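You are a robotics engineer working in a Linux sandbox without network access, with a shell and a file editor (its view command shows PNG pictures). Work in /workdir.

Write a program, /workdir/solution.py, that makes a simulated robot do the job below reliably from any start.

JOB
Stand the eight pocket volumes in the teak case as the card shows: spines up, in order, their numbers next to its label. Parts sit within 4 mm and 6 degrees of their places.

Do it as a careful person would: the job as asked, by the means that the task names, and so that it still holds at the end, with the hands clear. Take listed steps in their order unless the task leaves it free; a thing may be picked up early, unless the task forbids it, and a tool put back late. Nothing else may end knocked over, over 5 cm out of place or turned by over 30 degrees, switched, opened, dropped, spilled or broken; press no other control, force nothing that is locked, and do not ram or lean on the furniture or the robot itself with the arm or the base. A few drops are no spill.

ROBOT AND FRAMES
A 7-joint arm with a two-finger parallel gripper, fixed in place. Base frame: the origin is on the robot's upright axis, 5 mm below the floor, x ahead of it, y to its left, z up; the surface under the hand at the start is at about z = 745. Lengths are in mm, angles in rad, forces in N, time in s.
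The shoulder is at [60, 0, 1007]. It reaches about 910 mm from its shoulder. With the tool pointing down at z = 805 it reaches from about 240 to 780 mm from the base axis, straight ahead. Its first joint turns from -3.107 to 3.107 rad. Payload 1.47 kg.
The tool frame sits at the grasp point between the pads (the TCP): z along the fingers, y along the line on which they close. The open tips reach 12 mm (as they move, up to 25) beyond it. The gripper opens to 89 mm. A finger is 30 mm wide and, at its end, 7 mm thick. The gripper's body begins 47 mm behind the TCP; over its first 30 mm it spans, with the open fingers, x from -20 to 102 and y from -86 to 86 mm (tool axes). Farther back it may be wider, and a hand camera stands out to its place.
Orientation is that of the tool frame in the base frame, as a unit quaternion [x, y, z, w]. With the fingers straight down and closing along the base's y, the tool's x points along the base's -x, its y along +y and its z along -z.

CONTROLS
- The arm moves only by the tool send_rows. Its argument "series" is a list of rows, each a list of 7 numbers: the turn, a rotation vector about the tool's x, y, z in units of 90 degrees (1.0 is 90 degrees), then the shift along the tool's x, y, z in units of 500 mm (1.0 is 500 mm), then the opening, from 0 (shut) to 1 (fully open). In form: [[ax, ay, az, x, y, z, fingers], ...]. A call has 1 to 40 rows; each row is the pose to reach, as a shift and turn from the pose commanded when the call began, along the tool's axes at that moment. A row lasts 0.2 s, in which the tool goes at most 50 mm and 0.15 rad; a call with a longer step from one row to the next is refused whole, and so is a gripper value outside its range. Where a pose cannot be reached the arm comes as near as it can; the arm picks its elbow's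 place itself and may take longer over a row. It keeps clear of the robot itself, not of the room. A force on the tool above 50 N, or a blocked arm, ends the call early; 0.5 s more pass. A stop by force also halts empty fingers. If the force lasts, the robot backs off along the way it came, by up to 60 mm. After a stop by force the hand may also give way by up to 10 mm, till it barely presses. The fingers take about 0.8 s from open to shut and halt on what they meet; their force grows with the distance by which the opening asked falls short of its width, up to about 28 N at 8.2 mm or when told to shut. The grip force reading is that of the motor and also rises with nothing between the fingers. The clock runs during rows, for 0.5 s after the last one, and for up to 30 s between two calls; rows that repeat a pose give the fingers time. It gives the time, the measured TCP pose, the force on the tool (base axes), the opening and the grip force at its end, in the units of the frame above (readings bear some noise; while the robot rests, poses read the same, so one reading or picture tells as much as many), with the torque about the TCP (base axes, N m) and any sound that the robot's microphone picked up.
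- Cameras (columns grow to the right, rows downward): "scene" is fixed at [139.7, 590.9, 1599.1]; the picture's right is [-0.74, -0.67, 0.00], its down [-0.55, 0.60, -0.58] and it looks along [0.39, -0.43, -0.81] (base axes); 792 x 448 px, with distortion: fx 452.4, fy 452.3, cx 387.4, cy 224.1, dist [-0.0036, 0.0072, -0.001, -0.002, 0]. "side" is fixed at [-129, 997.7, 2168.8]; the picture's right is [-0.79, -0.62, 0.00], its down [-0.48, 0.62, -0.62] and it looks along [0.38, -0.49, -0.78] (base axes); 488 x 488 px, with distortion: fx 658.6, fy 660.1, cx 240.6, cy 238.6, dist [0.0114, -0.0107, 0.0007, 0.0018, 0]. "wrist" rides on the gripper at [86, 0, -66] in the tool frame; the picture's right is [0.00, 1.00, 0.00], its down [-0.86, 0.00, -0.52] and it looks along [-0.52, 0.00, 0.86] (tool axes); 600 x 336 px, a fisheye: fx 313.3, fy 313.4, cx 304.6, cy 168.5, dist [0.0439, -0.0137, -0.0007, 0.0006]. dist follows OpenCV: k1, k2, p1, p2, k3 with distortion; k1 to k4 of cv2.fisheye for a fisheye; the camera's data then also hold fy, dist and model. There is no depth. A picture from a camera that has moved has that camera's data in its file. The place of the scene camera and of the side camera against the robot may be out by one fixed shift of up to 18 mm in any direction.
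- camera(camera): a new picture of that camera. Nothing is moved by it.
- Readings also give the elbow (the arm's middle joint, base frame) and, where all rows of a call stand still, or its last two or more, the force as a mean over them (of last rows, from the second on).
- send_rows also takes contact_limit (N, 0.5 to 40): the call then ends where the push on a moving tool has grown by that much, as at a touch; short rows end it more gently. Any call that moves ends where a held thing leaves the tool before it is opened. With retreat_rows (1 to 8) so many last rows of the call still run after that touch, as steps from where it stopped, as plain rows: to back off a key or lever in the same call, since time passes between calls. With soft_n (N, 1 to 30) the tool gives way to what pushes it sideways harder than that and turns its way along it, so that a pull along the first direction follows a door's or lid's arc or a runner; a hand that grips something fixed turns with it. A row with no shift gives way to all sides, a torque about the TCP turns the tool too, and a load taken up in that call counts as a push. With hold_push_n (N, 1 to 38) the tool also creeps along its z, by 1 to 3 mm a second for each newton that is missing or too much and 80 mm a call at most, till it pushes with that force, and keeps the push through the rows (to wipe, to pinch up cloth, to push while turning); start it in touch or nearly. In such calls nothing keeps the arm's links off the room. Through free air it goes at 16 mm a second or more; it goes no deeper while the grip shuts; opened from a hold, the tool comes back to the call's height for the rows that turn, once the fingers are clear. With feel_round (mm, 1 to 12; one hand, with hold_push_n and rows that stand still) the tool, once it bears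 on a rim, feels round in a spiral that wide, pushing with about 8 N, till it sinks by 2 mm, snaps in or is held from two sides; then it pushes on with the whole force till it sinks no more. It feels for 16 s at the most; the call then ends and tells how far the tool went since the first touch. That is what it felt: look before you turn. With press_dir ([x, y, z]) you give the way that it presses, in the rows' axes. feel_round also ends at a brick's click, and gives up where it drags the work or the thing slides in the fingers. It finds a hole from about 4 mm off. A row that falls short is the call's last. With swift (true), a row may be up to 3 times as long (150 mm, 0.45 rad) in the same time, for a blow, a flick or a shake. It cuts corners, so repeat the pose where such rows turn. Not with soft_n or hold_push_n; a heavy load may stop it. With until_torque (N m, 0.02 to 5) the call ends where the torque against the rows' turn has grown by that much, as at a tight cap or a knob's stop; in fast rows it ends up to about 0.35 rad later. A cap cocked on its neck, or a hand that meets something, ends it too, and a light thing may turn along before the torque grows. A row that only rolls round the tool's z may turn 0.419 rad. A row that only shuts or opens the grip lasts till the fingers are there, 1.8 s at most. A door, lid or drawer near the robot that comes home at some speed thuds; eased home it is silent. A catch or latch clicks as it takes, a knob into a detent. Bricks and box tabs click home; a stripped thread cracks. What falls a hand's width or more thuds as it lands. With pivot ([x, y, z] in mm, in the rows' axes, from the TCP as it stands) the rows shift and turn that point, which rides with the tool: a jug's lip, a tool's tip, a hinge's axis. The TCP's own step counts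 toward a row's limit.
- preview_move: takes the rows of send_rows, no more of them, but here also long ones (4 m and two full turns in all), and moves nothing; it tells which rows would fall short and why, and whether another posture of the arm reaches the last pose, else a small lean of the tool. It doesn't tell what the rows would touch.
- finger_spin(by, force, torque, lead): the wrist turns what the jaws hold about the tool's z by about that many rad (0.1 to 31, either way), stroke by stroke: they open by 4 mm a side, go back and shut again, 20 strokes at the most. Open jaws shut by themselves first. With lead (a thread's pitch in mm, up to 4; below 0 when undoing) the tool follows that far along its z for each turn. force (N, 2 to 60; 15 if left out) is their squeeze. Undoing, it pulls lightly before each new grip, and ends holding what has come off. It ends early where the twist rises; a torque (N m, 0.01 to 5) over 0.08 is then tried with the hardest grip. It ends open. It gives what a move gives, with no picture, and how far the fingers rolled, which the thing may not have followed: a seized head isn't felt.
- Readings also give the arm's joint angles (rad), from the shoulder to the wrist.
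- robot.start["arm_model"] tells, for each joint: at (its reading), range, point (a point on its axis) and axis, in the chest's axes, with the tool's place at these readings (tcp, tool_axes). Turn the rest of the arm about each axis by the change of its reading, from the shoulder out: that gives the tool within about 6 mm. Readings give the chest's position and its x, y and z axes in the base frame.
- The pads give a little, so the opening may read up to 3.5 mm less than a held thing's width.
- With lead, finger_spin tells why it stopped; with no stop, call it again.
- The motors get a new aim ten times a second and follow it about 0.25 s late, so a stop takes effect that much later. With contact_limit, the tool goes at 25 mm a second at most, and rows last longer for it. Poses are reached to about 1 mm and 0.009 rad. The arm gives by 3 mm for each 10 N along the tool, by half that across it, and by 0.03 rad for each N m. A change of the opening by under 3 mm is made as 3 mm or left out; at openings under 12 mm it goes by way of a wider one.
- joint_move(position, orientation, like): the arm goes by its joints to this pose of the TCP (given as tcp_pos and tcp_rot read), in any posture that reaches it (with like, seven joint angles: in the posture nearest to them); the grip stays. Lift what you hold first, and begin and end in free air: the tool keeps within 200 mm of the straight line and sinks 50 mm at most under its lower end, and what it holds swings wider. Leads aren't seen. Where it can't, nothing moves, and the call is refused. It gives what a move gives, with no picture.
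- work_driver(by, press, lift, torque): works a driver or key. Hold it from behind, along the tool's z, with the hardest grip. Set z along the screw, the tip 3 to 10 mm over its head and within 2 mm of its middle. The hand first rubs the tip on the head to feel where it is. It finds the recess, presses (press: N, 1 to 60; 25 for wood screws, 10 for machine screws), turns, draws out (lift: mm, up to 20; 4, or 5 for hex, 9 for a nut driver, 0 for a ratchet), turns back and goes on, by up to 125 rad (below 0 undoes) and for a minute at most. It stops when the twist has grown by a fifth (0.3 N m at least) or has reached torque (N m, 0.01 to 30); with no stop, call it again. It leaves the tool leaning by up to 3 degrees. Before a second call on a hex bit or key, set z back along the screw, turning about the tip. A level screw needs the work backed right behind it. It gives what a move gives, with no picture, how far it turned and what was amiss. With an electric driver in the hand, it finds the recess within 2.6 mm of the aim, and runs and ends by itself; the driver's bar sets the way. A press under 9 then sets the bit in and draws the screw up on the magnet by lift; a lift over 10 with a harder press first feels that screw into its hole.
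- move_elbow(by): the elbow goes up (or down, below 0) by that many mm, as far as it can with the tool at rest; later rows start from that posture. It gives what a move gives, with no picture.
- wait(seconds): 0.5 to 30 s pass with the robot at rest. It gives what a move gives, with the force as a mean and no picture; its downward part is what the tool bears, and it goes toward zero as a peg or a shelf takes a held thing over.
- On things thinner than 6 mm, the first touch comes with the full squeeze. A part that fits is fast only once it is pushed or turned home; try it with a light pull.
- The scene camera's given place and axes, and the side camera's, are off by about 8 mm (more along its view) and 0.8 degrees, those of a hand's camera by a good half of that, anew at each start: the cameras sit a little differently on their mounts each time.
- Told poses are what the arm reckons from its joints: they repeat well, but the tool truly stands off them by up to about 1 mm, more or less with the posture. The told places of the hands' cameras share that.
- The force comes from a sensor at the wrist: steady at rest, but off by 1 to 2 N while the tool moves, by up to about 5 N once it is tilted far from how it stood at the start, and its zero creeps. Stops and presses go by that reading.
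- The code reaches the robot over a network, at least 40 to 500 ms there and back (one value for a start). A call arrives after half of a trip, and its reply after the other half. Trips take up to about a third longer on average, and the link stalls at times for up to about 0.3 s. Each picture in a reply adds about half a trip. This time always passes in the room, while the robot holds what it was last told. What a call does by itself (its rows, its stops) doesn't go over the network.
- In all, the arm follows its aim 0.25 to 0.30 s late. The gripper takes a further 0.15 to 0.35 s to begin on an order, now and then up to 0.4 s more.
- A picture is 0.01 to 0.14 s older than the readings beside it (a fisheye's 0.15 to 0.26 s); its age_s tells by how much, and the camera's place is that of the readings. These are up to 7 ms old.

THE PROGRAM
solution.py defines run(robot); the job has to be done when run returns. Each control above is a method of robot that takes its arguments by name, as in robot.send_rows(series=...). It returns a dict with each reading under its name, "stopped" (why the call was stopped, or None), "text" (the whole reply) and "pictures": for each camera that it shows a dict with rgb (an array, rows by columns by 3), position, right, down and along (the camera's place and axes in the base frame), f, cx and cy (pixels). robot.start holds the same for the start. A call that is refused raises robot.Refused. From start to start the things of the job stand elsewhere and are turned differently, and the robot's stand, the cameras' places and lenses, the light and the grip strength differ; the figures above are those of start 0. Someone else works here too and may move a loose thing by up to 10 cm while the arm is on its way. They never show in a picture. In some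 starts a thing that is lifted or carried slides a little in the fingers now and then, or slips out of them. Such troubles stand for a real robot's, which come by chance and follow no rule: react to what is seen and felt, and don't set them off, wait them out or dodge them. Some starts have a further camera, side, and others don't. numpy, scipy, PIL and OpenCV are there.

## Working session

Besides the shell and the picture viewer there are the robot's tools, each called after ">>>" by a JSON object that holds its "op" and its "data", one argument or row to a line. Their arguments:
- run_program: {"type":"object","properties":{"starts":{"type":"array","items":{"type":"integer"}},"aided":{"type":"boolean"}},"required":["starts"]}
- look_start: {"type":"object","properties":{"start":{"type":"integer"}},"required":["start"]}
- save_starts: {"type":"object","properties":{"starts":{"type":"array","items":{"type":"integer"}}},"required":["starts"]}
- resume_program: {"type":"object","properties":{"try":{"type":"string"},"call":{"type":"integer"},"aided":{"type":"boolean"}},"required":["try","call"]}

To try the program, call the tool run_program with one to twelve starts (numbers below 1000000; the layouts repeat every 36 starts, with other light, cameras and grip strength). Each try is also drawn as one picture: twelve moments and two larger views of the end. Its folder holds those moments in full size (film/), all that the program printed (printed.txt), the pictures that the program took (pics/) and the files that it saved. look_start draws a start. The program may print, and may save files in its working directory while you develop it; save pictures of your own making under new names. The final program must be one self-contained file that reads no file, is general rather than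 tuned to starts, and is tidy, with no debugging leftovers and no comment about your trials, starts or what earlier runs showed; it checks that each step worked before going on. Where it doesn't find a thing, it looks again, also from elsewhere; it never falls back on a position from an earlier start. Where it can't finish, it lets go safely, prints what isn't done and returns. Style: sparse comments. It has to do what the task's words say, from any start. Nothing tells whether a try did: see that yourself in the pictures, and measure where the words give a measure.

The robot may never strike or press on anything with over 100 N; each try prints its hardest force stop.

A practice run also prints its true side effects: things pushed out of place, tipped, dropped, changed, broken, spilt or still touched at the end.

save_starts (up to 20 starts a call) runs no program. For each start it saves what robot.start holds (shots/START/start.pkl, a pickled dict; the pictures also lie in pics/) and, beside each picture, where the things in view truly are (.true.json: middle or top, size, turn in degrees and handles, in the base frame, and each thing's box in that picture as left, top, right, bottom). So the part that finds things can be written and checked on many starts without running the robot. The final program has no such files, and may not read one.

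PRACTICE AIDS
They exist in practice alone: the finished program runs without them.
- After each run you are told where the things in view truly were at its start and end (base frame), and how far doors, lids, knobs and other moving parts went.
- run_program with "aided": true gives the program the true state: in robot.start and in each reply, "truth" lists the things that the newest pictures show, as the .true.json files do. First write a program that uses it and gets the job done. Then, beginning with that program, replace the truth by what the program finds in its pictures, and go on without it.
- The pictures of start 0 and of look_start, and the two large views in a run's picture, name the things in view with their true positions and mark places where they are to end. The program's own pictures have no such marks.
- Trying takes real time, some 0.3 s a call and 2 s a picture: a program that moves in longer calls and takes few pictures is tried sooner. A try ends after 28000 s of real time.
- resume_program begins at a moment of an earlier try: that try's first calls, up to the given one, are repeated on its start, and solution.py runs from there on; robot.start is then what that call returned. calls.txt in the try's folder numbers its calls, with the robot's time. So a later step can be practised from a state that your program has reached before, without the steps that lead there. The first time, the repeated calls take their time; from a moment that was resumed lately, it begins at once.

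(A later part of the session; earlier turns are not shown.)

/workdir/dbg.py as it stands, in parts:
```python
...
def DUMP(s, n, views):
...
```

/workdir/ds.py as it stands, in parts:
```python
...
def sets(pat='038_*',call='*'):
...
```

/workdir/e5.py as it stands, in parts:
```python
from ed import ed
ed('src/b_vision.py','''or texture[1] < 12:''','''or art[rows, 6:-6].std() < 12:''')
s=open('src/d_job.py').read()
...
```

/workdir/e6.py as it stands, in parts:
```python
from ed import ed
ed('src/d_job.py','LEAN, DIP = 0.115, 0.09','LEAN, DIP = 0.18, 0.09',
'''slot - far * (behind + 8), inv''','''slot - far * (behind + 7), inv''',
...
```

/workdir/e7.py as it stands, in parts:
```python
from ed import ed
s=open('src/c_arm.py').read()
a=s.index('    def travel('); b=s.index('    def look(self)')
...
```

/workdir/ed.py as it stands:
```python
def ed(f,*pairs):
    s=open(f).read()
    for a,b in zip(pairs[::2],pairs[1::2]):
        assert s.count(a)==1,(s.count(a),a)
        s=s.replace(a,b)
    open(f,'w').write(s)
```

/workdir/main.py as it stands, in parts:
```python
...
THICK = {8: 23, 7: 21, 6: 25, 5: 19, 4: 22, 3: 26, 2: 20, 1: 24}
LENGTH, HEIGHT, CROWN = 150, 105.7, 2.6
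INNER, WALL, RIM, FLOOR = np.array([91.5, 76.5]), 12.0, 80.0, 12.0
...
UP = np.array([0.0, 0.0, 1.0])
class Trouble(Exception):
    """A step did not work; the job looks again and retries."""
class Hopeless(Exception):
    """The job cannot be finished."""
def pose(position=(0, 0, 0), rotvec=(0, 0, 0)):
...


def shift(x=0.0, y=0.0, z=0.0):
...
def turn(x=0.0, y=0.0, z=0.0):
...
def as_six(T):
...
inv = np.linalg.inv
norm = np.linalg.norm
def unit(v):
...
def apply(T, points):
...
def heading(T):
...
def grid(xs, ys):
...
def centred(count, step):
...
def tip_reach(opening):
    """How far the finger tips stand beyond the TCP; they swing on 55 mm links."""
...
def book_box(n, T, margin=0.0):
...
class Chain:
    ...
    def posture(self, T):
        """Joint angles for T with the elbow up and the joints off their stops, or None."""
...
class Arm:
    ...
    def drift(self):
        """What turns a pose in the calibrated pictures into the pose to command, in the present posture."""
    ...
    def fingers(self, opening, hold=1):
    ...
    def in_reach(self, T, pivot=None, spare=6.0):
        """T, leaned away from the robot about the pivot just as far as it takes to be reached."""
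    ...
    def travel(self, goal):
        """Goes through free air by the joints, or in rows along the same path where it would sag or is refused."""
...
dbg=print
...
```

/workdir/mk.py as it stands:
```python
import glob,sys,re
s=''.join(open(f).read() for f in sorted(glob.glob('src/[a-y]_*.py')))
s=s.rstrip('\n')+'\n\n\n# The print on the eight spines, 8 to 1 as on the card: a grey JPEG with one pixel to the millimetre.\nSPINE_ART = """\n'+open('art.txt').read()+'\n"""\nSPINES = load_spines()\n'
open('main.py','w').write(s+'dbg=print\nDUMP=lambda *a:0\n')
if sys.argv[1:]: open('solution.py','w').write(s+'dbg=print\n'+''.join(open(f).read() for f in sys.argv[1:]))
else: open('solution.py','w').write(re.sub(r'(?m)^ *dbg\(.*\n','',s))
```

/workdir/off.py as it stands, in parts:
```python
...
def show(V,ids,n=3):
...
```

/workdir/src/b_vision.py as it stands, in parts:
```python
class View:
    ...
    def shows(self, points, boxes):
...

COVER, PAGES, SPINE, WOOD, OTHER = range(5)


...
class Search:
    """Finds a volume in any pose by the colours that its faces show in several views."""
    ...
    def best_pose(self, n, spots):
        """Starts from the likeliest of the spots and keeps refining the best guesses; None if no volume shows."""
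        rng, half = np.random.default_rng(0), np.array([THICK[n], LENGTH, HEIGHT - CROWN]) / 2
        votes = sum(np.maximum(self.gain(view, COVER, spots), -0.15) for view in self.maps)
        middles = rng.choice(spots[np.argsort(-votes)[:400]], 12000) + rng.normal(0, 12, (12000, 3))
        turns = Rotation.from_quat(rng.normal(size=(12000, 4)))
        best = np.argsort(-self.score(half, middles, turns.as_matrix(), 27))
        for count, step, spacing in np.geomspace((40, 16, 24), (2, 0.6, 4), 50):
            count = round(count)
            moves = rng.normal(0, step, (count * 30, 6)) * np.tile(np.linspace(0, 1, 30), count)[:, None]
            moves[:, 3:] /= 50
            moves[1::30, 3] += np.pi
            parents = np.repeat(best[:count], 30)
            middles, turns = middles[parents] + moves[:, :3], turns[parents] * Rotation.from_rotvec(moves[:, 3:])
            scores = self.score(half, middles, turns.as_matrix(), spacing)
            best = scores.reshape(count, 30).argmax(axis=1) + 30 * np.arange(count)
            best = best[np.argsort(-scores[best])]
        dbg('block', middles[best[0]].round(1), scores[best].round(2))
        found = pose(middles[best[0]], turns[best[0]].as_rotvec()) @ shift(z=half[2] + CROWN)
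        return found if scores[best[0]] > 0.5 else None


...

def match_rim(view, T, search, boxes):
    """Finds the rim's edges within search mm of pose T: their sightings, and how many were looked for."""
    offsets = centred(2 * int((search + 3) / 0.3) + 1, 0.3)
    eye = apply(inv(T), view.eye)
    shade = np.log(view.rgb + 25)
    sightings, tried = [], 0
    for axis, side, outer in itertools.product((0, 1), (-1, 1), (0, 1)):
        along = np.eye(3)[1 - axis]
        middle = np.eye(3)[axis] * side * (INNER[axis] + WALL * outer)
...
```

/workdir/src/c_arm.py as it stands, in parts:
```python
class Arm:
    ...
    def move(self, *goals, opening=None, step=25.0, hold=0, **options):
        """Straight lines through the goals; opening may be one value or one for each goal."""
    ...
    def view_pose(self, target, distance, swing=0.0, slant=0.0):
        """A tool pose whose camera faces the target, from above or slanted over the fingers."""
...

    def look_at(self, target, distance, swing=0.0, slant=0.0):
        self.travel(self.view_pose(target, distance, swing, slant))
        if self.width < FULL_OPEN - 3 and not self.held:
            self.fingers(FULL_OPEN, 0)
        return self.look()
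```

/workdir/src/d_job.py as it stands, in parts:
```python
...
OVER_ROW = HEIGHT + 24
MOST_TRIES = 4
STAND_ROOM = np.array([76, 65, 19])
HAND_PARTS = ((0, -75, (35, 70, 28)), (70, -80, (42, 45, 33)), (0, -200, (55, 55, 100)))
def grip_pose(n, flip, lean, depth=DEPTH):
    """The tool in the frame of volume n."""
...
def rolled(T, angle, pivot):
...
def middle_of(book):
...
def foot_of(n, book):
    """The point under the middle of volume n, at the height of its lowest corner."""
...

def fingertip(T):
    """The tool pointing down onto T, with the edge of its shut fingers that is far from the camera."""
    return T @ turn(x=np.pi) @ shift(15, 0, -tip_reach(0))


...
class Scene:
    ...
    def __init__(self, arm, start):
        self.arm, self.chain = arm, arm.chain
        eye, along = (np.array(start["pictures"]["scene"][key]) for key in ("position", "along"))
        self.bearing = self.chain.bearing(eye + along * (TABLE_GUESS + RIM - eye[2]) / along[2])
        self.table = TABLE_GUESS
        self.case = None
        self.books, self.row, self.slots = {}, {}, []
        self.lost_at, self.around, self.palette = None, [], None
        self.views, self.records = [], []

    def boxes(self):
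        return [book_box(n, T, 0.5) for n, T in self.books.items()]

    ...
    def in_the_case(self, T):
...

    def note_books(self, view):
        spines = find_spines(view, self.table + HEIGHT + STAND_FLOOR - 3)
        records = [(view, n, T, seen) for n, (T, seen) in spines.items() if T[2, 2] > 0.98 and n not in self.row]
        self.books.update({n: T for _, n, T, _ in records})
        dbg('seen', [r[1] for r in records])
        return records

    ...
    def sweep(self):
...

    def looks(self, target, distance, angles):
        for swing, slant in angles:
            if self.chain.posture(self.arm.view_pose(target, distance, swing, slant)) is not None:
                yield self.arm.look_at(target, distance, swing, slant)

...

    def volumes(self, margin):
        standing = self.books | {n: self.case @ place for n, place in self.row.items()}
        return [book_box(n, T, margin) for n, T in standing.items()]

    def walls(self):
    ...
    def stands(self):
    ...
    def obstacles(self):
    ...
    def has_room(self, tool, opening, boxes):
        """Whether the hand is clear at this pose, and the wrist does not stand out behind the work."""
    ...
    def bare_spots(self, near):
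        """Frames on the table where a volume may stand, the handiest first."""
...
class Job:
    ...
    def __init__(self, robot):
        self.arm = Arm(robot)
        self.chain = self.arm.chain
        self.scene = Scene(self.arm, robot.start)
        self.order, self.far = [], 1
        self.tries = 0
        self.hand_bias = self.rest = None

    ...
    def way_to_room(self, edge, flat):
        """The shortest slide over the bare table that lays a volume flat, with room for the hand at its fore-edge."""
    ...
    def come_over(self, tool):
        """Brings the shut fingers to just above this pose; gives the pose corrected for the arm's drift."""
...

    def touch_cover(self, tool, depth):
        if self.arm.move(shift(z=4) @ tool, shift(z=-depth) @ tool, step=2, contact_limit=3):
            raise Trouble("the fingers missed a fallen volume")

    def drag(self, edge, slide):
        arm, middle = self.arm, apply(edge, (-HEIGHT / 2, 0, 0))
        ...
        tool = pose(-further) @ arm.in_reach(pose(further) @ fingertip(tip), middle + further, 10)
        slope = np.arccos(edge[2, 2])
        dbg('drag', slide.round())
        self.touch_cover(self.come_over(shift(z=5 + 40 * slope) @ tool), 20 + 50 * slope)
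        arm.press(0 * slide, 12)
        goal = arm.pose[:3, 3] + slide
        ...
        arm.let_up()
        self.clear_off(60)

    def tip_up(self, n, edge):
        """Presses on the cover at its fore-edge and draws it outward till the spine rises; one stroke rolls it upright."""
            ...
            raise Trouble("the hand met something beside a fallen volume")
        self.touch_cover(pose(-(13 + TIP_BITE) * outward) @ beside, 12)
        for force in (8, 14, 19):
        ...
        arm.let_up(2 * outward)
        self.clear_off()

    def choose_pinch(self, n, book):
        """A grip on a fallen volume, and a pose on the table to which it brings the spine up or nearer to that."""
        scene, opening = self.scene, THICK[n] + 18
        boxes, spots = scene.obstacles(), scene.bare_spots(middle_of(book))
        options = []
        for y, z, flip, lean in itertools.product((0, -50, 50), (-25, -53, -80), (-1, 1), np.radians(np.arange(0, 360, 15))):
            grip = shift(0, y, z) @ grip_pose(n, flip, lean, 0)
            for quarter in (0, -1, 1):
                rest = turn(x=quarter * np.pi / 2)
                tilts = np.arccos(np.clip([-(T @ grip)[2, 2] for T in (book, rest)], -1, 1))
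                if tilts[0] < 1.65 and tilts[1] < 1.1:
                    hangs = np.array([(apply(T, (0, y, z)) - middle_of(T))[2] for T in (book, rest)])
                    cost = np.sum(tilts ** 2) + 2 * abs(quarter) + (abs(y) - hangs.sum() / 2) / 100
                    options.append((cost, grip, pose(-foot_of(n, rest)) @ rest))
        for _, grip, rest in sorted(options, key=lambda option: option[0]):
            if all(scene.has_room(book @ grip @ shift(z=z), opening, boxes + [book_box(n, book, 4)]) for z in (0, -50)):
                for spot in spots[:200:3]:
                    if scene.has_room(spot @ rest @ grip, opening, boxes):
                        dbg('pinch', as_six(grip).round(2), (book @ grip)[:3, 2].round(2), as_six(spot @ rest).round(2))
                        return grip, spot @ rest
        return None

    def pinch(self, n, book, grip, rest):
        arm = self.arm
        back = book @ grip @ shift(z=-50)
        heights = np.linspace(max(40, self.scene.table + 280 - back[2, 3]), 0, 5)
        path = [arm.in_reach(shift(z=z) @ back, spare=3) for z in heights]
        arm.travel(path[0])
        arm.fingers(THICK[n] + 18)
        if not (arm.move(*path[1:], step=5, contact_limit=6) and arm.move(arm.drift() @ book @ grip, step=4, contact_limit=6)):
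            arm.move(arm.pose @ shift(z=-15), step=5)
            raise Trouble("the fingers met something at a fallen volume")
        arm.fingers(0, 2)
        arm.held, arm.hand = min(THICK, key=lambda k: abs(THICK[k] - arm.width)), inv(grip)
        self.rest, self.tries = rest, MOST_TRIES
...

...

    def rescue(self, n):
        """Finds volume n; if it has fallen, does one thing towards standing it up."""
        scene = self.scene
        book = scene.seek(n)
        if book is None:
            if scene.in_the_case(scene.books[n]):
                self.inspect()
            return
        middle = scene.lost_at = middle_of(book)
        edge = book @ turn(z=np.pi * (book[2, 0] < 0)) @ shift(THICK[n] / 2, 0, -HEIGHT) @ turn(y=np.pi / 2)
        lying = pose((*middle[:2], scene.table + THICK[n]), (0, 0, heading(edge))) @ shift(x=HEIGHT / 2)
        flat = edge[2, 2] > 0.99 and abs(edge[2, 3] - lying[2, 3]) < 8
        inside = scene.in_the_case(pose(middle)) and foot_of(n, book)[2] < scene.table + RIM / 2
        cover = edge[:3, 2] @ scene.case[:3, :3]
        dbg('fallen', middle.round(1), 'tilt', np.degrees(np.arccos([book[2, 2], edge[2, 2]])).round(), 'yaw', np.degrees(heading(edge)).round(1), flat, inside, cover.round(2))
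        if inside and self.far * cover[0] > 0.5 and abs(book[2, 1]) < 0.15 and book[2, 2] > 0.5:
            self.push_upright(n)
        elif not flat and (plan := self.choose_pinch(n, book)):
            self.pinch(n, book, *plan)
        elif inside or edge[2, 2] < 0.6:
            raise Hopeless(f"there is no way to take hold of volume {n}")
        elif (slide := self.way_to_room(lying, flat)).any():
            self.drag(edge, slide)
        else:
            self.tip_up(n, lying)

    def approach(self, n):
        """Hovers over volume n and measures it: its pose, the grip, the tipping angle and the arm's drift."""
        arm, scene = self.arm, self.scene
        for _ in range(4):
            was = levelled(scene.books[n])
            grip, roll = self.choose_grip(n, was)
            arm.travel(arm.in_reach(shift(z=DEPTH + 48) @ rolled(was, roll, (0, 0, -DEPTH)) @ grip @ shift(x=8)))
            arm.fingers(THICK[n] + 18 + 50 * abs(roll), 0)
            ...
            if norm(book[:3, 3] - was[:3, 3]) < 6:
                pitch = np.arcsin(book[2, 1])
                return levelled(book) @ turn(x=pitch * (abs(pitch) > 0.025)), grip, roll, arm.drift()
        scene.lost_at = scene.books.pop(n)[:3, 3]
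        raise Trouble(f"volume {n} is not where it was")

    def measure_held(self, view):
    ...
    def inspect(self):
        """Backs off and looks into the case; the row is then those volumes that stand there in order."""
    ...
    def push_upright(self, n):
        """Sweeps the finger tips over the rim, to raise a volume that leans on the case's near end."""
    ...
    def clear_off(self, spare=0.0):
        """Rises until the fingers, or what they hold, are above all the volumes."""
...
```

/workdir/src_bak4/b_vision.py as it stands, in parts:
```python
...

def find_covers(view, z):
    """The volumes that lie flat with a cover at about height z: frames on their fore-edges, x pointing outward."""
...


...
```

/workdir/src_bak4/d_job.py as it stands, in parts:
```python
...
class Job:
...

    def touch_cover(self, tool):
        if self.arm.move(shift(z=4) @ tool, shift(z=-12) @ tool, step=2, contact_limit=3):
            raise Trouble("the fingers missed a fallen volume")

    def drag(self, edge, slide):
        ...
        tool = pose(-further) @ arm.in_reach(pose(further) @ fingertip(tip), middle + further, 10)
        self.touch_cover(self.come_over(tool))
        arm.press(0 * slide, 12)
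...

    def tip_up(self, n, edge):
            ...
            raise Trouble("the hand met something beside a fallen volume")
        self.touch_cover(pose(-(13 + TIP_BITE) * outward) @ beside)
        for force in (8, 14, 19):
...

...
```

```bash
cd /workdir && awk '/^drag/{c++} c==3' runs/039_start0/out.txt | head -22 | cut -c1-140; ls runs/039_start0/film | head -20; ls runs/039_start0/pics | sed -n 30,60p | tr '\n' ' '
```

```text
drag [132. -24.   0.]
#139 join t381.6 [452.3,528.6,983.7] F[-0.4,-0.2,-0.1] T[0.05,-0.06,0.0] g88.8/0.1 
#140 send t383.6 [452.7,528.4,983.4] F[-0.3,-0.3,-0.3] T[0.07,-0.06,0.0] g0.0/21.2 
#141 send t390.4 [452.4,528.8,840.3] F[-0.4,-0.5,-0.2] T[0.07,-0.07,0.0] g0.0/21.2 
#142 send t394.5 [452.6,529.3,814.4] F[-0.4,-0.2,0.5] T[0.05,-0.08,0.0] g0.0/21.5 stopped in row 18: the force on the tool changed by as muc
#143 send t396.1 [453.7,530.9,813.3] F[-0.4,-1.0,8.9] T[-0.1,0.03,0.01] g0.0/22.2 
#144 send t404.9 [528.0,520.4,798.1] F[-3.4,3.0,11.2] T[0.0,0.12,-0.05] g0.0/22.0 
#145 send t412.3 [584.1,506.9,770.1] F[-7.7,0.5,12.2] T[-0.06,0.24,-0.08] g0.0/20.7 
#146 send t413.9 [587.1,501.9,779.6] F[-0.4,-0.2,-0.3] T[0.03,-0.07,0.0] g0.0/21.4 
#147 send t419.3 [583.8,498.8,995.2] F[-0.4,-0.3,-0.3] T[0.05,-0.08,0.0] g0.0/21.5 
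#148 join t421.5 [417.9,481.6,1078.9] F[-0.4,-0.2,-0.2] T[0.05,-0.07,-0.02] g0.0/21.0 
#149 send t423.4 [417.8,481.8,1078.4] F[-0.3,-0.1,-0.3] T[0.04,-0.05,-0.01] g88.8/0.0 
#150 camera
seen [7]
#151 join t427.4 [478.9,498.9,1079.0] F[-0.2,0.0,-0.2] T[0.0,-0.04,0.01] g88.8/0.0 
#152 camera
seen [6]
#153 join t431.4 [454.4,388.9,1066.2] F[-0.2,0.0,-0.4] T[0.01,-0.03,0.0] g88.8/0.0 
#154 camera
seen [7]
#155 join t435.4 [540.3,451.4,1070.5] F[-0.2,-0.3,0.0] T[0.05,-0.05,0.0] g88.8/0.0 
#156 camera
00_0s.png
01_38s.png
02_84s.png
03_123s.png
04_175s.png
05_263s.png
06_427s.png
07_621s.png
08_822s.png
09_962s.png
10_1124s.png
11_1299s.png
051_wrist.png 056_wrist.json 056_wrist.png 060_wrist.json 060_wrist.png 072_wrist.json 072_wrist.png 076_wrist.json 076_wrist.png 080_wrist.json 080_wrist.png 089_wrist.json 089_wrist.png 092_wrist.json 092_wrist.png 094_wrist.json 094_wrist.png 096_wrist.json 096_wrist.png 099_wrist.json 099_wrist.png 101_wrist.json 101_wrist.png 103_wrist.json 103_wrist.png 106_wrist.json 106_wrist.png 108_wrist.json 108_wrist.png 110_wrist.json 110_wrist.png 
```

```bash
cd /workdir && cp -r src src_bak5 && cat > e8.py <<'EOF'
from ed import ed
import re
old=open('src_bak4/b_vision.py').read()
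covers=old[old.index('def find_covers'):old.index('def match_rim')]
ed('src/b_vision.py','COVER, PAGES, SPINE, WOOD, OTHER = range(5)\n',covers+'COVER, PAGES, SPINE, WOOD, OTHER = range(5)\n',
'''"""Starts from the likeliest of the spots and keeps refining the best guesses; None if no volume shows."""''',
'''"""Starts from the likeliest of the spots and keeps refining the best guesses: a pose and its score."""''',
'''        found = pose(middles[best[0]], turns[best[0]].as_rotvec()) @ shift(z=half[2] + CROWN)
        return found if scores[best[0]] > 0.5 else None
''','''        return pose(middles[best[0]], turns[best[0]].as_rotvec()) @ shift(z=half[2] + CROWN), scores[best[0]]
''')
s=open('src/d_job.py').read()
a,b=s.index('    def looks(self'),s.index('    def volumes(self')
s=s[:a]+'''    def looks(self, near, height, distance, angles):
        """Pictures of this place from those of the (swing, slant) angles that the arm reaches."""
        target = np.r_[near[:2], self.table + height]
        for swing, slant in angles:
            if self.arm.can_view(target, distance, swing, slant):
                yield self.arm.look_at(target, distance, swing, slant)

    def find_fallen(self, n, views):
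        spots = np.random.default_rng(0).uniform((100, -850, 10), (900, 850, 190), (80000, 3))
        spots = apply(pose((*self.chain.shoulder[:2], self.table), (0, 0, self.bearing)), spots[norm(spots, axis=1) < 900])
        dbg('state', DUMP(self, n, views))
        return Search(views, self.volumes(0), self.walls(), self.palette).best_pose(n, spots) if views else (None, 0)

    def lies_flat(self, n, book):
        return abs(book[2, 0]) > 0.99 and abs(middle_of(book)[2] - self.table - THICK[n] / 2) < 8

    def flat_books(self, n, view):
        return [edge @ inv(fore_edge(n)) for edge in find_covers(view, self.table + THICK[n])]

    def examine(self, n, near, again=True):
        """Looks at a place from above and from all round: the pose of volume n if it is about there, else None."""
        self.around = []
        for view in itertools.chain(self.looks(near, HEIGHT, 330, ((0, 0), (-1.2, 0.35))),
                                    self.looks(near, 70, 380, [(swing, 0.6) for swing in centred(5, 1.2)])):
            self.note_books(view)
            if n in self.books:
                return self.books[n]
            self.around.append(view)
        book, score = self.find_fallen(n, self.around)
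        if again and score > 0.5 and norm((middle_of(book) - near)[:2]) > 70:
            return self.examine(n, middle_of(book), False)
        book, near = (book, middle_of(book)) if score > 0.9 else (None, near)
        if book is None or self.lies_flat(n, book):
            for view in self.looks(near, THICK[n], 270, [(0, 0.03)]):
                book = next((T for T in self.flat_books(n, view) if norm((middle_of(T) - near)[:2]) < 30), book)
        return book

    def leads(self, n):
        """Places where volume n may be: where it was lost, then what a look all over the table suggests."""
        if self.lost_at is not None:
            yield self.lost_at
        views = []
        for view in self.sweep():
            views.append(view)
            self.note_books(view)
            yield from map(middle_of, [self.books[n]] if n in self.books else self.flat_books(n, view))
        yield middle_of(self.find_fallen(n, views)[0])

    def seek(self, n):
        """The pose of volume n; it is among the books again only if it stands."""
        for near in self.leads(n):
            book = self.books[n] if n in self.books else self.examine(n, near)
            if book is not None:
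                return book
        raise Hopeless(f"volume {n} is not to be found")

'''+s[b:]
a,b=s.index('    def rescue(self'),s.index('    def approach(self')
s=s[:a]+'''    def rescue(self, n):
        """Finds volume n; if it has fallen, does one thing towards standing it up."""
        scene = self.scene
        book = scene.seek(n)
        if n in scene.books:
            if scene.in_the_case(book):
                self.inspect()
            return
        scene.misses[n] = 0
        self.rescues[n] += 1
        if self.rescues[n] > MOST_RESCUES:
            raise Hopeless(f"volume {n} does not stand up")
        middle = scene.lost_at = middle_of(book)
        edge = book @ turn(z=np.pi * (book[2, 0] < 0)) @ fore_edge(n)
        lying = pose((*middle[:2], scene.table + THICK[n]), (0, 0, heading(edge))) @ shift(x=HEIGHT / 2)
        flat = scene.lies_flat(n, book)
        inside = scene.in_the_case(pose(middle)) and foot_of(n, book)[2] < scene.table + RIM / 2
        cover = edge[:3, 2] @ scene.case[:3, :3]
        dbg('fallen', middle.round(1), 'tilt', np.degrees(np.arccos(np.clip([book[2, 2], edge[2, 2]], -1, 1))).round(), 'yaw', np.degrees(heading(edge)).round(1), flat, inside, cover.round(2))
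        if inside and self.far * cover[0] > 0.5 and abs(book[2, 1]) < 0.15 and book[2, 2] > 0.5:
            self.push_upright(n)
        elif not flat and (plan := self.choose_pinch(n, book)):
            self.pinch(n, book, *plan)
        elif inside or edge[2, 2] < 0.6:
            raise Hopeless(f"there is no way to take hold of volume {n}")
        elif not (slide := self.way_to_room(lying, flat)).any():
            self.tip_up(n, lying)
        elif flat:
            self.drag(lying, slide)
        else:
            self.push_off(n, book, slide)

'''+s[b:]
open('src/d_job.py','w').write(s)
ed('src/d_job.py',
'MOST_TRIES = 4\n','MOST_TRIES, MOST_RESCUES = 4, 9\n',
'''def fingertip(T):''','''def fore_edge(n):
    """The frame on a cover's fore-edge in the frame of volume n: x away from the spine, z out of the cover."""
    return shift(THICK[n] / 2, 0, -HEIGHT) @ turn(y=np.pi / 2)


def fingertip(T):''',
'''        self.views, self.records = [], []

    def boxes''','''        self.views, self.records = [], []
        self.misses = dict.fromkeys(THICK, 0)

    def boxes''',
'''    def note_books(self, view):
''','''    def note_books(self, view):
        """Notes the standing volumes; one that two close looks in a row did not bear out counts as fallen."""
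''',
'''        records = [(view, n, T, seen) for n, (T, seen) in spines.items() if T[2, 2] > 0.98 and n not in self.row]
''','''        records = [(view, n, T, seen) for n, (T, seen) in spines.items()
                   if T[2, 2] > 0.98 and n not in self.row and self.misses[n] < 2]
''',
'''        self.tries = 0
        self.hand_bias = self.rest''','''        self.tries, self.rescues = 0, dict.fromkeys(THICK, 0)
        self.hand_bias = self.rest''',
'''                pitch = np.arcsin(book[2, 1])
''','''                pitch, scene.misses[n] = np.arcsin(book[2, 1]), 0
''',
'''        scene.lost_at = scene.books.pop(n)[:3, 3]
''','''        scene.lost_at = scene.books.pop(n)[:3, 3]
        scene.misses[n] += 1
''',
'''    def touch_cover(self, tool, depth):
        if self.arm.move(shift(z=4) @ tool, shift(z=-depth) @ tool''','''    def touch_cover(self, tool):
        if self.arm.move(shift(z=4) @ tool, shift(z=-12) @ tool''',
'''        slope = np.arccos(edge[2, 2])
''','',
'''self.touch_cover(self.come_over(shift(z=5 + 40 * slope) @ tool), 20 + 50 * slope)''','self.touch_cover(self.come_over(tool))',
'''outward) @ beside, 12)''','outward) @ beside)',
'''        self.clear_off(60)

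''','''        self.clear_off()

    def push_off(self, n, book, slide):
        """Pushes a propped volume off its support by its edge, with the finger tips as low as there is room."""
        arm, scene = self.arm, self.scene
        way, boxes, (box, half) = unit(slide), scene.obstacles(), book_box(n, book, 4)
        back = way @ box[:3, 0] / box[2, 0] * UP - way
        rear = box[:3, 3] + back / np.max(np.abs(back @ box[:3, :3]) / half)
        for z, gap, swing in itertools.product(range(-20, 6, 4), (15, 30), np.radians((90, -90, 180, 0, 135, -135))):
            tip = pose(rear + z * UP - gap * way, (0, 0, np.arctan2(way[1], way[0]) + swing))
            stroke = (gap + min(norm(slide), 90)) * way
            tool = tip @ turn(x=np.pi) @ shift(z=-tip_reach(0))
            if (scene.has_room(tool, 0, boxes + [(box, half)])
                    and all(scene.has_room(pose(part * stroke) @ tool, 0, boxes) for part in (0.25, 0.5, 0.75, 1))):
                dbg('drag push', slide.round(), z, gap, round(np.degrees(swing)))
                tool = self.come_over(tool)
                arm.move(tool, pose(stroke) @ tool, step=4, contact_limit=7)
                arm.move(pose(-8 * way) @ arm.pose, step=4)
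                self.clear_off(60)
                return
        raise Hopeless(f"there is no way to get at volume {n}")

''')
ed('src/c_arm.py','''    def look_at(self''','''    def can_view(self, *where):
        try:
            return self.chain.posture(self.view_pose(*where)) is not None
        except Trouble:
            return False

    def look_at(self''')
EOF
python3 e8.py && python3 mk.py dbg.py exp_drop.py && cat c5.py && cat off.py | head -40; ls runs/039_start2/*.pkl
```

```text
from ds import *
import sys
for a in sys.argv[1:]:
  for name,job,n,odd in sets(*a.split(':')):
    s=job.scene
    if len(s.around)>8: continue
    V,log=views((int(name[:3]),int(name[4:].split('/')[0])),job.arm.calibration); s.views=list(V.values())[1:8]
    job.far = 1 if apply(inv(s.case), s.chain.shoulder)[0] < 0 else -1
    out=[]; main.dbg=lambda *a: out.append(' '.join(map(str,a)))
    T=s.find_fallen(n,s.around); s.seek=lambda n:T; out.clear(); t0=time.time()
    job.pinch=lambda *a:0; job.drag=lambda e,sl:out.append(f'DRAG {sl.round()} down {e[:2,2].round(2)}'); job.tip_up=lambda *a:out.append('TIP'); job.push_upright=lambda n:out.append('PUSH')
    try: job.rescue(n)
    except Hopeless as e: out.append(str(e))
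    print(name,' | '.join(o.split('yaw')[0] for o in out),f'{time.time()-t0:.0f}s')
import pickle,glob
from main import *
from sh import grid as mosaic
np.set_printoptions(precision=4,suppress=True,linewidth=170)
def rundir(r): return f'runs/{r[0]:03d}_start{r[1]}' if isinstance(r,tuple) else glob.glob(f'runs/{r:03d}_*')[0]
def views(r,cal=None):
    log=pickle.load(open(rundir(r)+'/log.pkl','rb')); C=Chain(log[0][2]); V={}
    for i,(name,kw,o) in enumerate(log):
        if o is None: continue
        if 'tcp_pos' in o: last=o
        if 'wrist' in o['pictures']:
            V[i]=View(o['pictures']['wrist'],C,last['joint angles'],last['grip_width'],np.zeros(13) if cal is None else cal); V[i].truth=o.get('truth')
    return V,log
def show(V,ids,n=3):
    ims=[]
    for i in ids:
        im=V[i].rgb.astype(np.uint8)[:,:,::-1].copy(); cv2.putText(im,str(i),(5,18),0,.6,(0,255,255),2); ims.append(im)
    mosaic(ims,n,'v/g.png')
runs/039_start2/log.pkl
runs/039_start2/state101.pkl
runs/039_start2/state111.pkl
runs/039_start2/state41.pkl
```

```bash
cd /workdir && cat > c6.py <<'EOF'
from off import *
import sys
r,s=map(int,sys.argv[1:3])
V,log=views((r,s))
lo,hi=map(int,sys.argv[3:5])
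ids=[i for i in V if lo<=i<=hi][:int(sys.argv[5]) if sys.argv[5:] else 4]
print(ids); show(V,ids,2)
EOF
python3 c6.py 39 2 102 111
```

```text
[103, 105, 107, 109]
```

View /workdir/v/g.png

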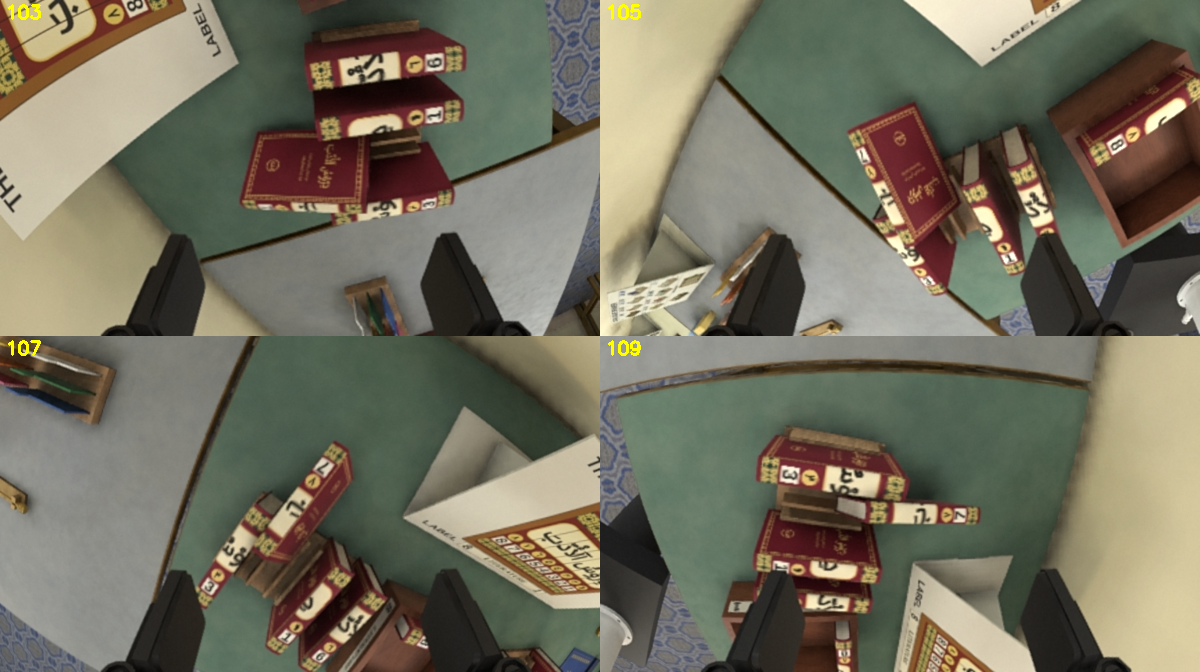

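```bash
cd /workdir && cat > e9.py <<'EOF'
from ed import ed
s=open('src/d_job.py').read()
a,b=s.index('    def choose_pinch(self'),s.index('        arm.fingers(0, 2)\n        arm.held, arm.hand = min(')
s=s[:a]+'''    def choose_pinch(self, n, book):
        """A way to grip a fallen volume, and a pose on the table in which its spine is up or nearer to that."""
        scene = self.scene
        boxes, spots = scene.obstacles(), scene.bare_spots(middle_of(book))
        righting = np.clip(np.arctan2(book[2, 0], book[2, 2]), -0.4, 0.4)
        options = []
        for y, z, flip, lean in itertools.product((0, -50, 50), (-25, -53, -80), (-1, 1), np.radians(np.arange(0, 360, 15))):
            grip = shift(0, y, z) @ grip_pose(n, flip, lean, 0)
            for roll, quarter in itertools.product((0, righting), (0, -1, 1)):
                tool, rest = rolled(book, roll, (0, y, z)) @ grip, turn(x=quarter * np.pi / 2)
                tilts = np.arccos(np.clip([-tool[2, 2], -(rest @ grip)[2, 2]], -1, 1))
                if tilts[0] < 1.65 and tilts[1] < 1.1:
                    hangs = sum((apply(T, (0, y, z)) - middle_of(T))[2] for T in (book, rest))
                    cost = np.sum(tilts ** 2) + 2 * abs(quarter) + abs(roll) + (abs(y) - hangs / 2) / 100
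                    options.append((cost, tool, THICK[n] + 18 + 50 * abs(roll), grip, pose(-foot_of(n, rest)) @ rest))
        for _, tool, opening, grip, rest in sorted(options, key=lambda option: option[0]):
            if all(scene.has_room(tool @ shift(z=z), opening, boxes + [book_box(n, book, 4)]) for z in (0, -50)):
                for spot in spots[:200:3]:
                    if scene.has_room(spot @ rest @ grip, opening, boxes):
                        dbg('pinch', as_six(grip).round(2), tool[:3, 2].round(2), round(opening), as_six(spot @ rest).round(2))
                        return tool, opening, grip, spot @ rest
        return None

    def pinch(self, tool, opening, grip, rest):
        arm, back = self.arm, tool @ shift(z=-50)
        heights = np.linspace(max(40, self.scene.table + 280 - back[2, 3]), 0, 5)
        path = [arm.in_reach(shift(z=z) @ back, spare=3) for z in heights]
        arm.travel(path[0])
        arm.fingers(opening)
        if not (arm.move(*path[1:], step=5, contact_limit=6) and arm.move(arm.drift() @ tool, step=4, contact_limit=6)):
            arm.move(arm.pose @ shift(z=-15), step=5)
            raise Trouble("the fingers met something at a fallen volume")
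'''+s[b:]
open('src/d_job.py','w').write(s)
ed('src/d_job.py','self.pinch(n, book, *plan)','self.pinch(*plan)')
ed('c5.py',"T=s.find_fallen(n,s.around);","T=s.find_fallen(n,s.around)[0];","job.pinch=lambda *a:0;","job.pinch=lambda *a:0; job.come_over=lambda t:t; job.arm.move=lambda *a,**k:1;")
EOF
python3 e9.py && python3 mk.py dbg.py exp_drop.py && cat ds.py | head -40
```

```text
from off import *
import os,main,types
def load(f):
    d=os.path.dirname(f); small=f.replace('state','small')
    if os.path.exists(small): return pickle.load(open(small,'rb'))
    S=pickle.load(open(f,'rb'))
    log=pickle.load(open(d+'/log.pkl','rb')); S['start']=dict(log[0][2]); S['start']['pictures']={'scene':{k:v for k,v in log[0][2]['pictures']['scene'].items() if k!='rgb'}}; S['pics']=[]; tr=[]
    for i,(name,kw,o) in enumerate(log[:S['call']+1]):
        if o is None: continue
        if 'tcp_pos' in o: last=o
        if name=='camera': S['pics'].append((o['pictures']['wrist'],last['joint angles'],last['grip_width'])); tr.append(o.get('truth') or [])
    if 'palette' not in S:
        C=Chain(S['start']); w=Scene.walls(types.SimpleNamespace(case=S['case']))
        S['palette']=learn_palette([View(p,C,j,wd,S['cal']) for p,j,wd in S['pics'][:6]],[book_box(4,T) for T in S['slots']],w+Scene.stands(types.SimpleNamespace(slots=S['slots']))).astype(np.float32)
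    S['pics']=S['pics'][-S['count']:]; S['truth']=[]
    for t in sum(tr[-S['count']:],[]):
        if t not in S['truth']: S['truth'].append(t)
    pickle.dump(S,open(small,'wb')); return S
def sets(pat='038_*',call='*'):
    for f in sorted(glob.glob(f'runs/{pat}/state{call}.pkl'),key=lambda f:[int(x) for x in __import__('re').findall(r'\d+',f)]):
        S=load(f); job=Job(types.SimpleNamespace(start=S['start'])); s=job.scene; job.arm.calibration=S['cal']
        for k in 'books row slots case table lost_at palette'.split(): setattr(s,k,S[k])
        s.around=[View(p,s.chain,j,w,S['cal']) for p,j,w in S['pics']]
        known=[T[:3,3] for T,_ in s.volumes(0)]
        odd=[t for t in S['truth'] if t['name']=='pocket volume' and all(norm(k-t['centre'])>5 for k in known) and (t.get('tilt',0)>12 or t['centre'][2]>s.table+75)]
        yield f[5:-4].replace('start','').replace('state',''),job,S['n'],odd
def draw(im,v,B,half,col):
    c=np.array(list(itertools.product((-1,1),repeat=3)))
    for a in c:
        for b in c:
            if np.abs(a-b).sum()==2: cv2.polylines(im,[v.pixels(apply(B,np.linspace(a,b,6)*half)).round().astype(np.int32)],False,col)
```

```bash
cd /workdir && for s in 0 1 6; do ls runs/039_start$s/ | grep state | sort -V | tr '\n' ' ' | cut -c1-200; echo; done; grep -n 'DROP\|^state' runs/039_start6/out.txt | cut -c1-40 | tail -5;  grep -n 'DROP\|^state' runs/039_start1/out.txt | cut -c1-40 | tail -4
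```

```text
state79.pkl state89.pkl state114.pkl state138.pkl state162.pkl state186.pkl state210.pkl state234.pkl state258.pkl state283.pkl state293.pkl state317.pkl state358.pkl 

state148.pkl state173.pkl state197.pkl state221.pkl state245.pkl state269.pkl state293.pkl state317.pkl state341.pkl state365.pkl state389.pkl state413.pkl state437.pkl state461.pkl state485.pkl state

state84.pkl state94.pkl state110.pkl state169.pkl state179.pkl state201.pkl state225.pkl state264.pkl state303.pkl state342.pkl state381.pkl state420.pkl state492.pkl state502.pkl state527.pkl state55

1467:state (955, {'([498.0, 460.0, 773.0
1503:state (979, {'([499.0, 461.0, 773.0
1539:state (1003, {'([501.0, 461.0, 773.
1575:state (1027, {'([502.0, 462.0, 773.
1612:state (1052, {'([550.0, 458.0, 754.
2030:state (1349, {'([397.0, 368.0, 753.
2115:DROP 7 index 6 f 0.26 call 1405
2140:state (1421, {'([458.0, 201.0, 777.
2152:state (1431, {'([458.0, 201.0, 777.
```

```bash
cd /workdir && timeout 550 python3 c5.py 039_start2:111 039_start0:89 039_start1:148 039_start1:173 039_start1:1431 039_start6:502 2>&1 | cut -c1-260
```

```text
039_2/111 fallen [403.2 591.  798.3] tilt [26. 68.]  | bare 228 | pinch [ 0.   -6.51 -0.69 -2.08  2.08  0.27] [ 0.02  0.01 -1.  ] 59 [223.99 472.49 838.87  -0.    -0.    -2.75] 1s
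039_0/89 fallen [398.9 510.7 777.5] tilt [119.  29.]  | bare 250 | there is no way to get at volume 3 3s
039_1/148 fallen [501.3 272.4 788.4] tilt [91.  1.]  | bare 532 | drag push [-123.  119.    0.] -8 30 90 3s
039_1/173 fallen [448.8 319.  783.1] tilt [89. 27.]  | bare 446 | drag push [-69.  75.   0.] -20 30 90 3s
039_1/1431 fallen [458.2 200.4 775.2] tilt [123.  33.]  | bare 540 | there is no way to get at volume 7 3s
039_6/502 fallen [463.9 453.8 775.1] tilt [92. 17.]  | bare 230 | there is no way to get at volume 5 3s
```

```bash
cd /workdir && cat > c7.py <<'EOF'
from off import *
ims=[]
for r,ids in (((39,0),(80,89)),((39,1),(1422,1431)),((39,6),(493,502))):
    V,log=views(r)
    k=[i for i in V if ids[0]<=i<=ids[1]]
    for i in (k[0],k[-2]):
        im=V[i].rgb.astype(np.uint8)[:,:,::-1].copy(); ims.append(im)
mosaic(ims,2,'v/g.png')
EOF
python3 c7.py
```

```text
(no output)
```

View /workdir/v/g.png

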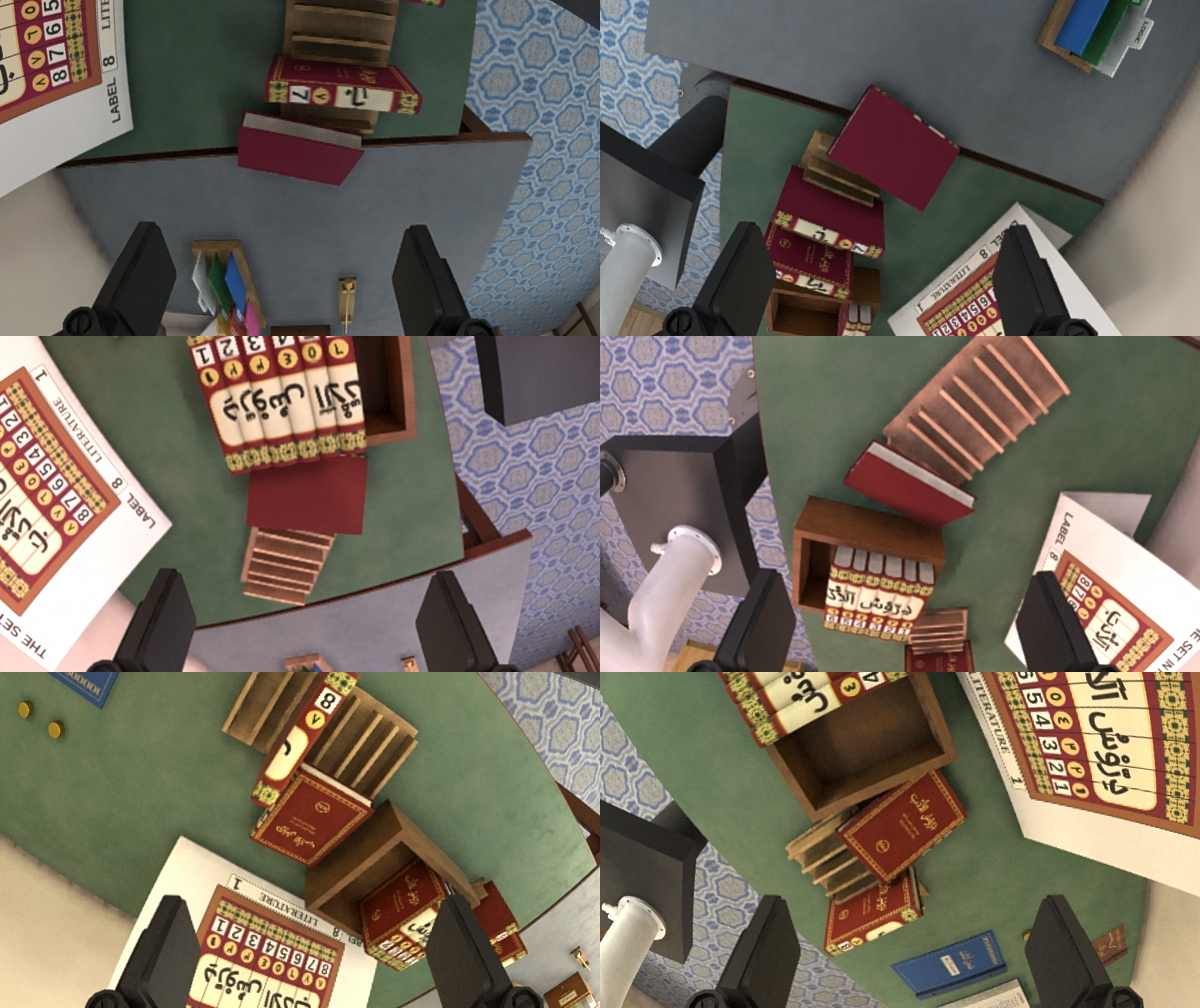

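```bash
cd /workdir && cat > e10.py <<'EOF'
from ed import ed
s=open('src/d_job.py').read()
a,b=s.index('    def push_off(self'),s.index('    def tip_up(self')
s=s[:a]+'''    def choose_push(self, n, book, slide):
        """A tool pose with the shut fingers behind a propped volume, and a stroke along the slide that has room."""
        scene = self.scene
        way, boxes, (box, half) = unit(slide), scene.obstacles(), book_box(n, book, 4)
        back = way @ box[:3, 0] / box[2, 0] * UP - way
        rear = box[:3, 3] + back / np.max(np.abs(back @ box[:3, :3]) / half)
        leans = sorted(grid(centred(5, 0.3), centred(5, 0.3)).reshape(-1, 3), key=norm)
        yaws = np.arctan2(way[1], way[0]) + np.radians((90, -90, 180, 0, 135, -135))
        for length, lean, z, gap, yaw in itertools.product((90, 35), leans, (-16, -8, 0, 4), (15, 30), yaws):
            tool = pose(rear + z * UP - gap * way, lean) @ turn(z=yaw) @ turn(x=np.pi) @ shift(z=-tip_reach(0))
            stroke = (gap + min(norm(slide), length)) * way
            if (scene.has_room(tool, 0, boxes + [(box, half)])
                    and all(scene.has_room(pose(part * stroke) @ tool, 0, boxes) for part in (1, 0.75, 0.5, 0.25))):
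                dbg('drag push', slide.round(), length, lean.round(1), z, gap)
                return tool, stroke
        raise Hopeless(f"there is no way to get at volume {n}")

    def push_off(self, tool, stroke):
        arm, tool = self.arm, self.come_over(tool)
        arm.move(tool, pose(stroke) @ tool, step=4, contact_limit=7)
        arm.move(pose(-8 * unit(stroke)) @ arm.pose, step=4)
        self.clear_off(60)

'''+s[b:]
open('src/d_job.py','w').write(s)
ed('src/d_job.py','self.push_off(n, book, slide)','self.push_off(*self.choose_push(n, book, slide))')
EOF
python3 e10.py && python3 mk.py dbg.py exp_drop.py && timeout 550 python3 c5.py 039_start0:89 039_start1:1431 039_start6:502 2>&1 | cut -c1-260
```

```text
039_0/89 fallen [398.9 510.7 777.5] tilt [119.  29.]  | bare 250 | there is no way to get at volume 3 5s
039_1/1431 fallen [458.2 200.4 775.2] tilt [123.  33.]  | bare 540 | there is no way to get at volume 7 7s
039_6/502 fallen [463.9 453.8 775.1] tilt [92. 17.]  | bare 230 | there is no way to get at volume 5 5s
```

```bash
cd /workdir && sed -i 's/leans, (-16, -8, 0, 4), (15, 30)/leans, (-15, -7, 1, 9), (15, 30)/' src/d_job.py && python3 mk.py dbg.py exp_drop.py && timeout 550 python3 c5.py 039_start0:89 039_start1:1431 039_start6:502 2>&1 | cut -c1-260
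```

```text
039_0/89 fallen [398.9 510.7 777.5] tilt [119.  29.]  | bare 250 | drag push [120.  -8.   0.] 90 [0. 0. 0.] 9 30 3s
039_1/1431 fallen [458.2 200.4 775.2] tilt [123.  33.]  | bare 540 | drag push [150. -57.   0.] 90 [0. 0. 0.] 9 15 3s
039_6/502 fallen [463.9 453.8 775.1] tilt [92. 17.]  | bare 230 | there is no way to get at volume 5 5s
```

```bash
cd /workdir && cat > c8.py <<'EOF'
from ds import *
for name,job,n,odd in sets('039_start6','502'):
    s=job.scene; main.dbg=lambda *a:0
    book=s.find_fallen(n,s.around)[0]; slide=np.array([160.,-33,0])
    way, boxes, (box, half) = unit(slide), s.obstacles(), book_box(n, book, 4)
    back = way @ box[:3, 0] / box[2, 0] * UP - way
    rear = box[:3, 3] + back / np.max(np.abs(back @ box[:3, :3]) / half)
    print(rear, s.table, {k:T[:3,3].round() for k,T in s.books.items()}, s.case[:3,3])
    for yaw in (90,-90,0,180):
        tool = pose(rear + 1 * UP - 15 * way) @ turn(z=np.arctan2(way[1], way[0])+np.radians(yaw)) @ turn(x=np.pi) @ shift(z=-tip_reach(0))
        print(yaw,[ (k,[i for i,b in enumerate(boxes+[(box,half)]*(k==0)) if not s.has_room(pose(k*way)@tool,0,[b])]) for k in (0,25,50,100)])
EOF
python3 c8.py | cut -c1-300
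```

```text
[405.3386 465.8707 783.0482] 744.4088982679282 {8: array([475., 320., 857.]), 6: array([181., 635., 861.]), 7: array([109., 717., 859.])} [329.5283 566.373  824.4089]
90 [(0, [7, 19]), (25, []), (50, []), (100, [])]
-90 [(0, [7, 19]), (25, []), (50, []), (100, [0])]
0 [(0, [7, 19]), (25, []), (50, []), (100, [0])]
180 [(0, [6, 7, 19]), (25, []), (50, []), (100, [0])]
```

```bash
cd /workdir && cat > e11.py <<'EOF'
from ed import ed
ed('src/d_job.py','''        leans = sorted(grid(centred(5, 0.3), centred(5, 0.3)).reshape(-1, 3), key=norm)
        yaws = np.arctan2(way[1], way[0]) + np.radians((90, -90, 180, 0, 135, -135))
        for length, lean, z, gap, yaw in itertools.product((90, 35), leans, (-15, -7, 1, 9), (15, 30), yaws):
            tool = pose(rear + z * UP - gap * way, lean) @ turn(z=yaw) @ turn(x=np.pi) @ shift(z=-tip_reach(0))
''','''        yaws = np.radians((90, -90, 180, 0, 135, -135))
        for length, y, z, gap, yaw in itertools.product((90, 35), (0, -25, 25), (-15, -7, 1, 9), (15, 30), yaws):
            tool = rear @ pose((-gap, y, z), (0, 0, yaw)) @ turn(x=np.pi) @ shift(z=-tip_reach(0))
''','''        rear = box[:3, 3] + back / np.max(np.abs(back @ box[:3, :3]) / half)
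''','''        rear = pose(box[:3, 3] + back / np.max(np.abs(back @ box[:3, :3]) / half), np.arctan2(way[1], way[0]) * UP)
''','length, lean.round(1), z, gap)','length, y, z, gap)')
EOF
python3 e11.py && python3 mk.py dbg.py exp_drop.py && timeout 550 python3 c5.py 039_start6:502 2>&1 | cut -c1-260
```

```text
039_6/502 fallen [463.9 453.8 775.1] tilt [92. 17.]  | bare 230 | there is no way to get at volume 5 3s
```

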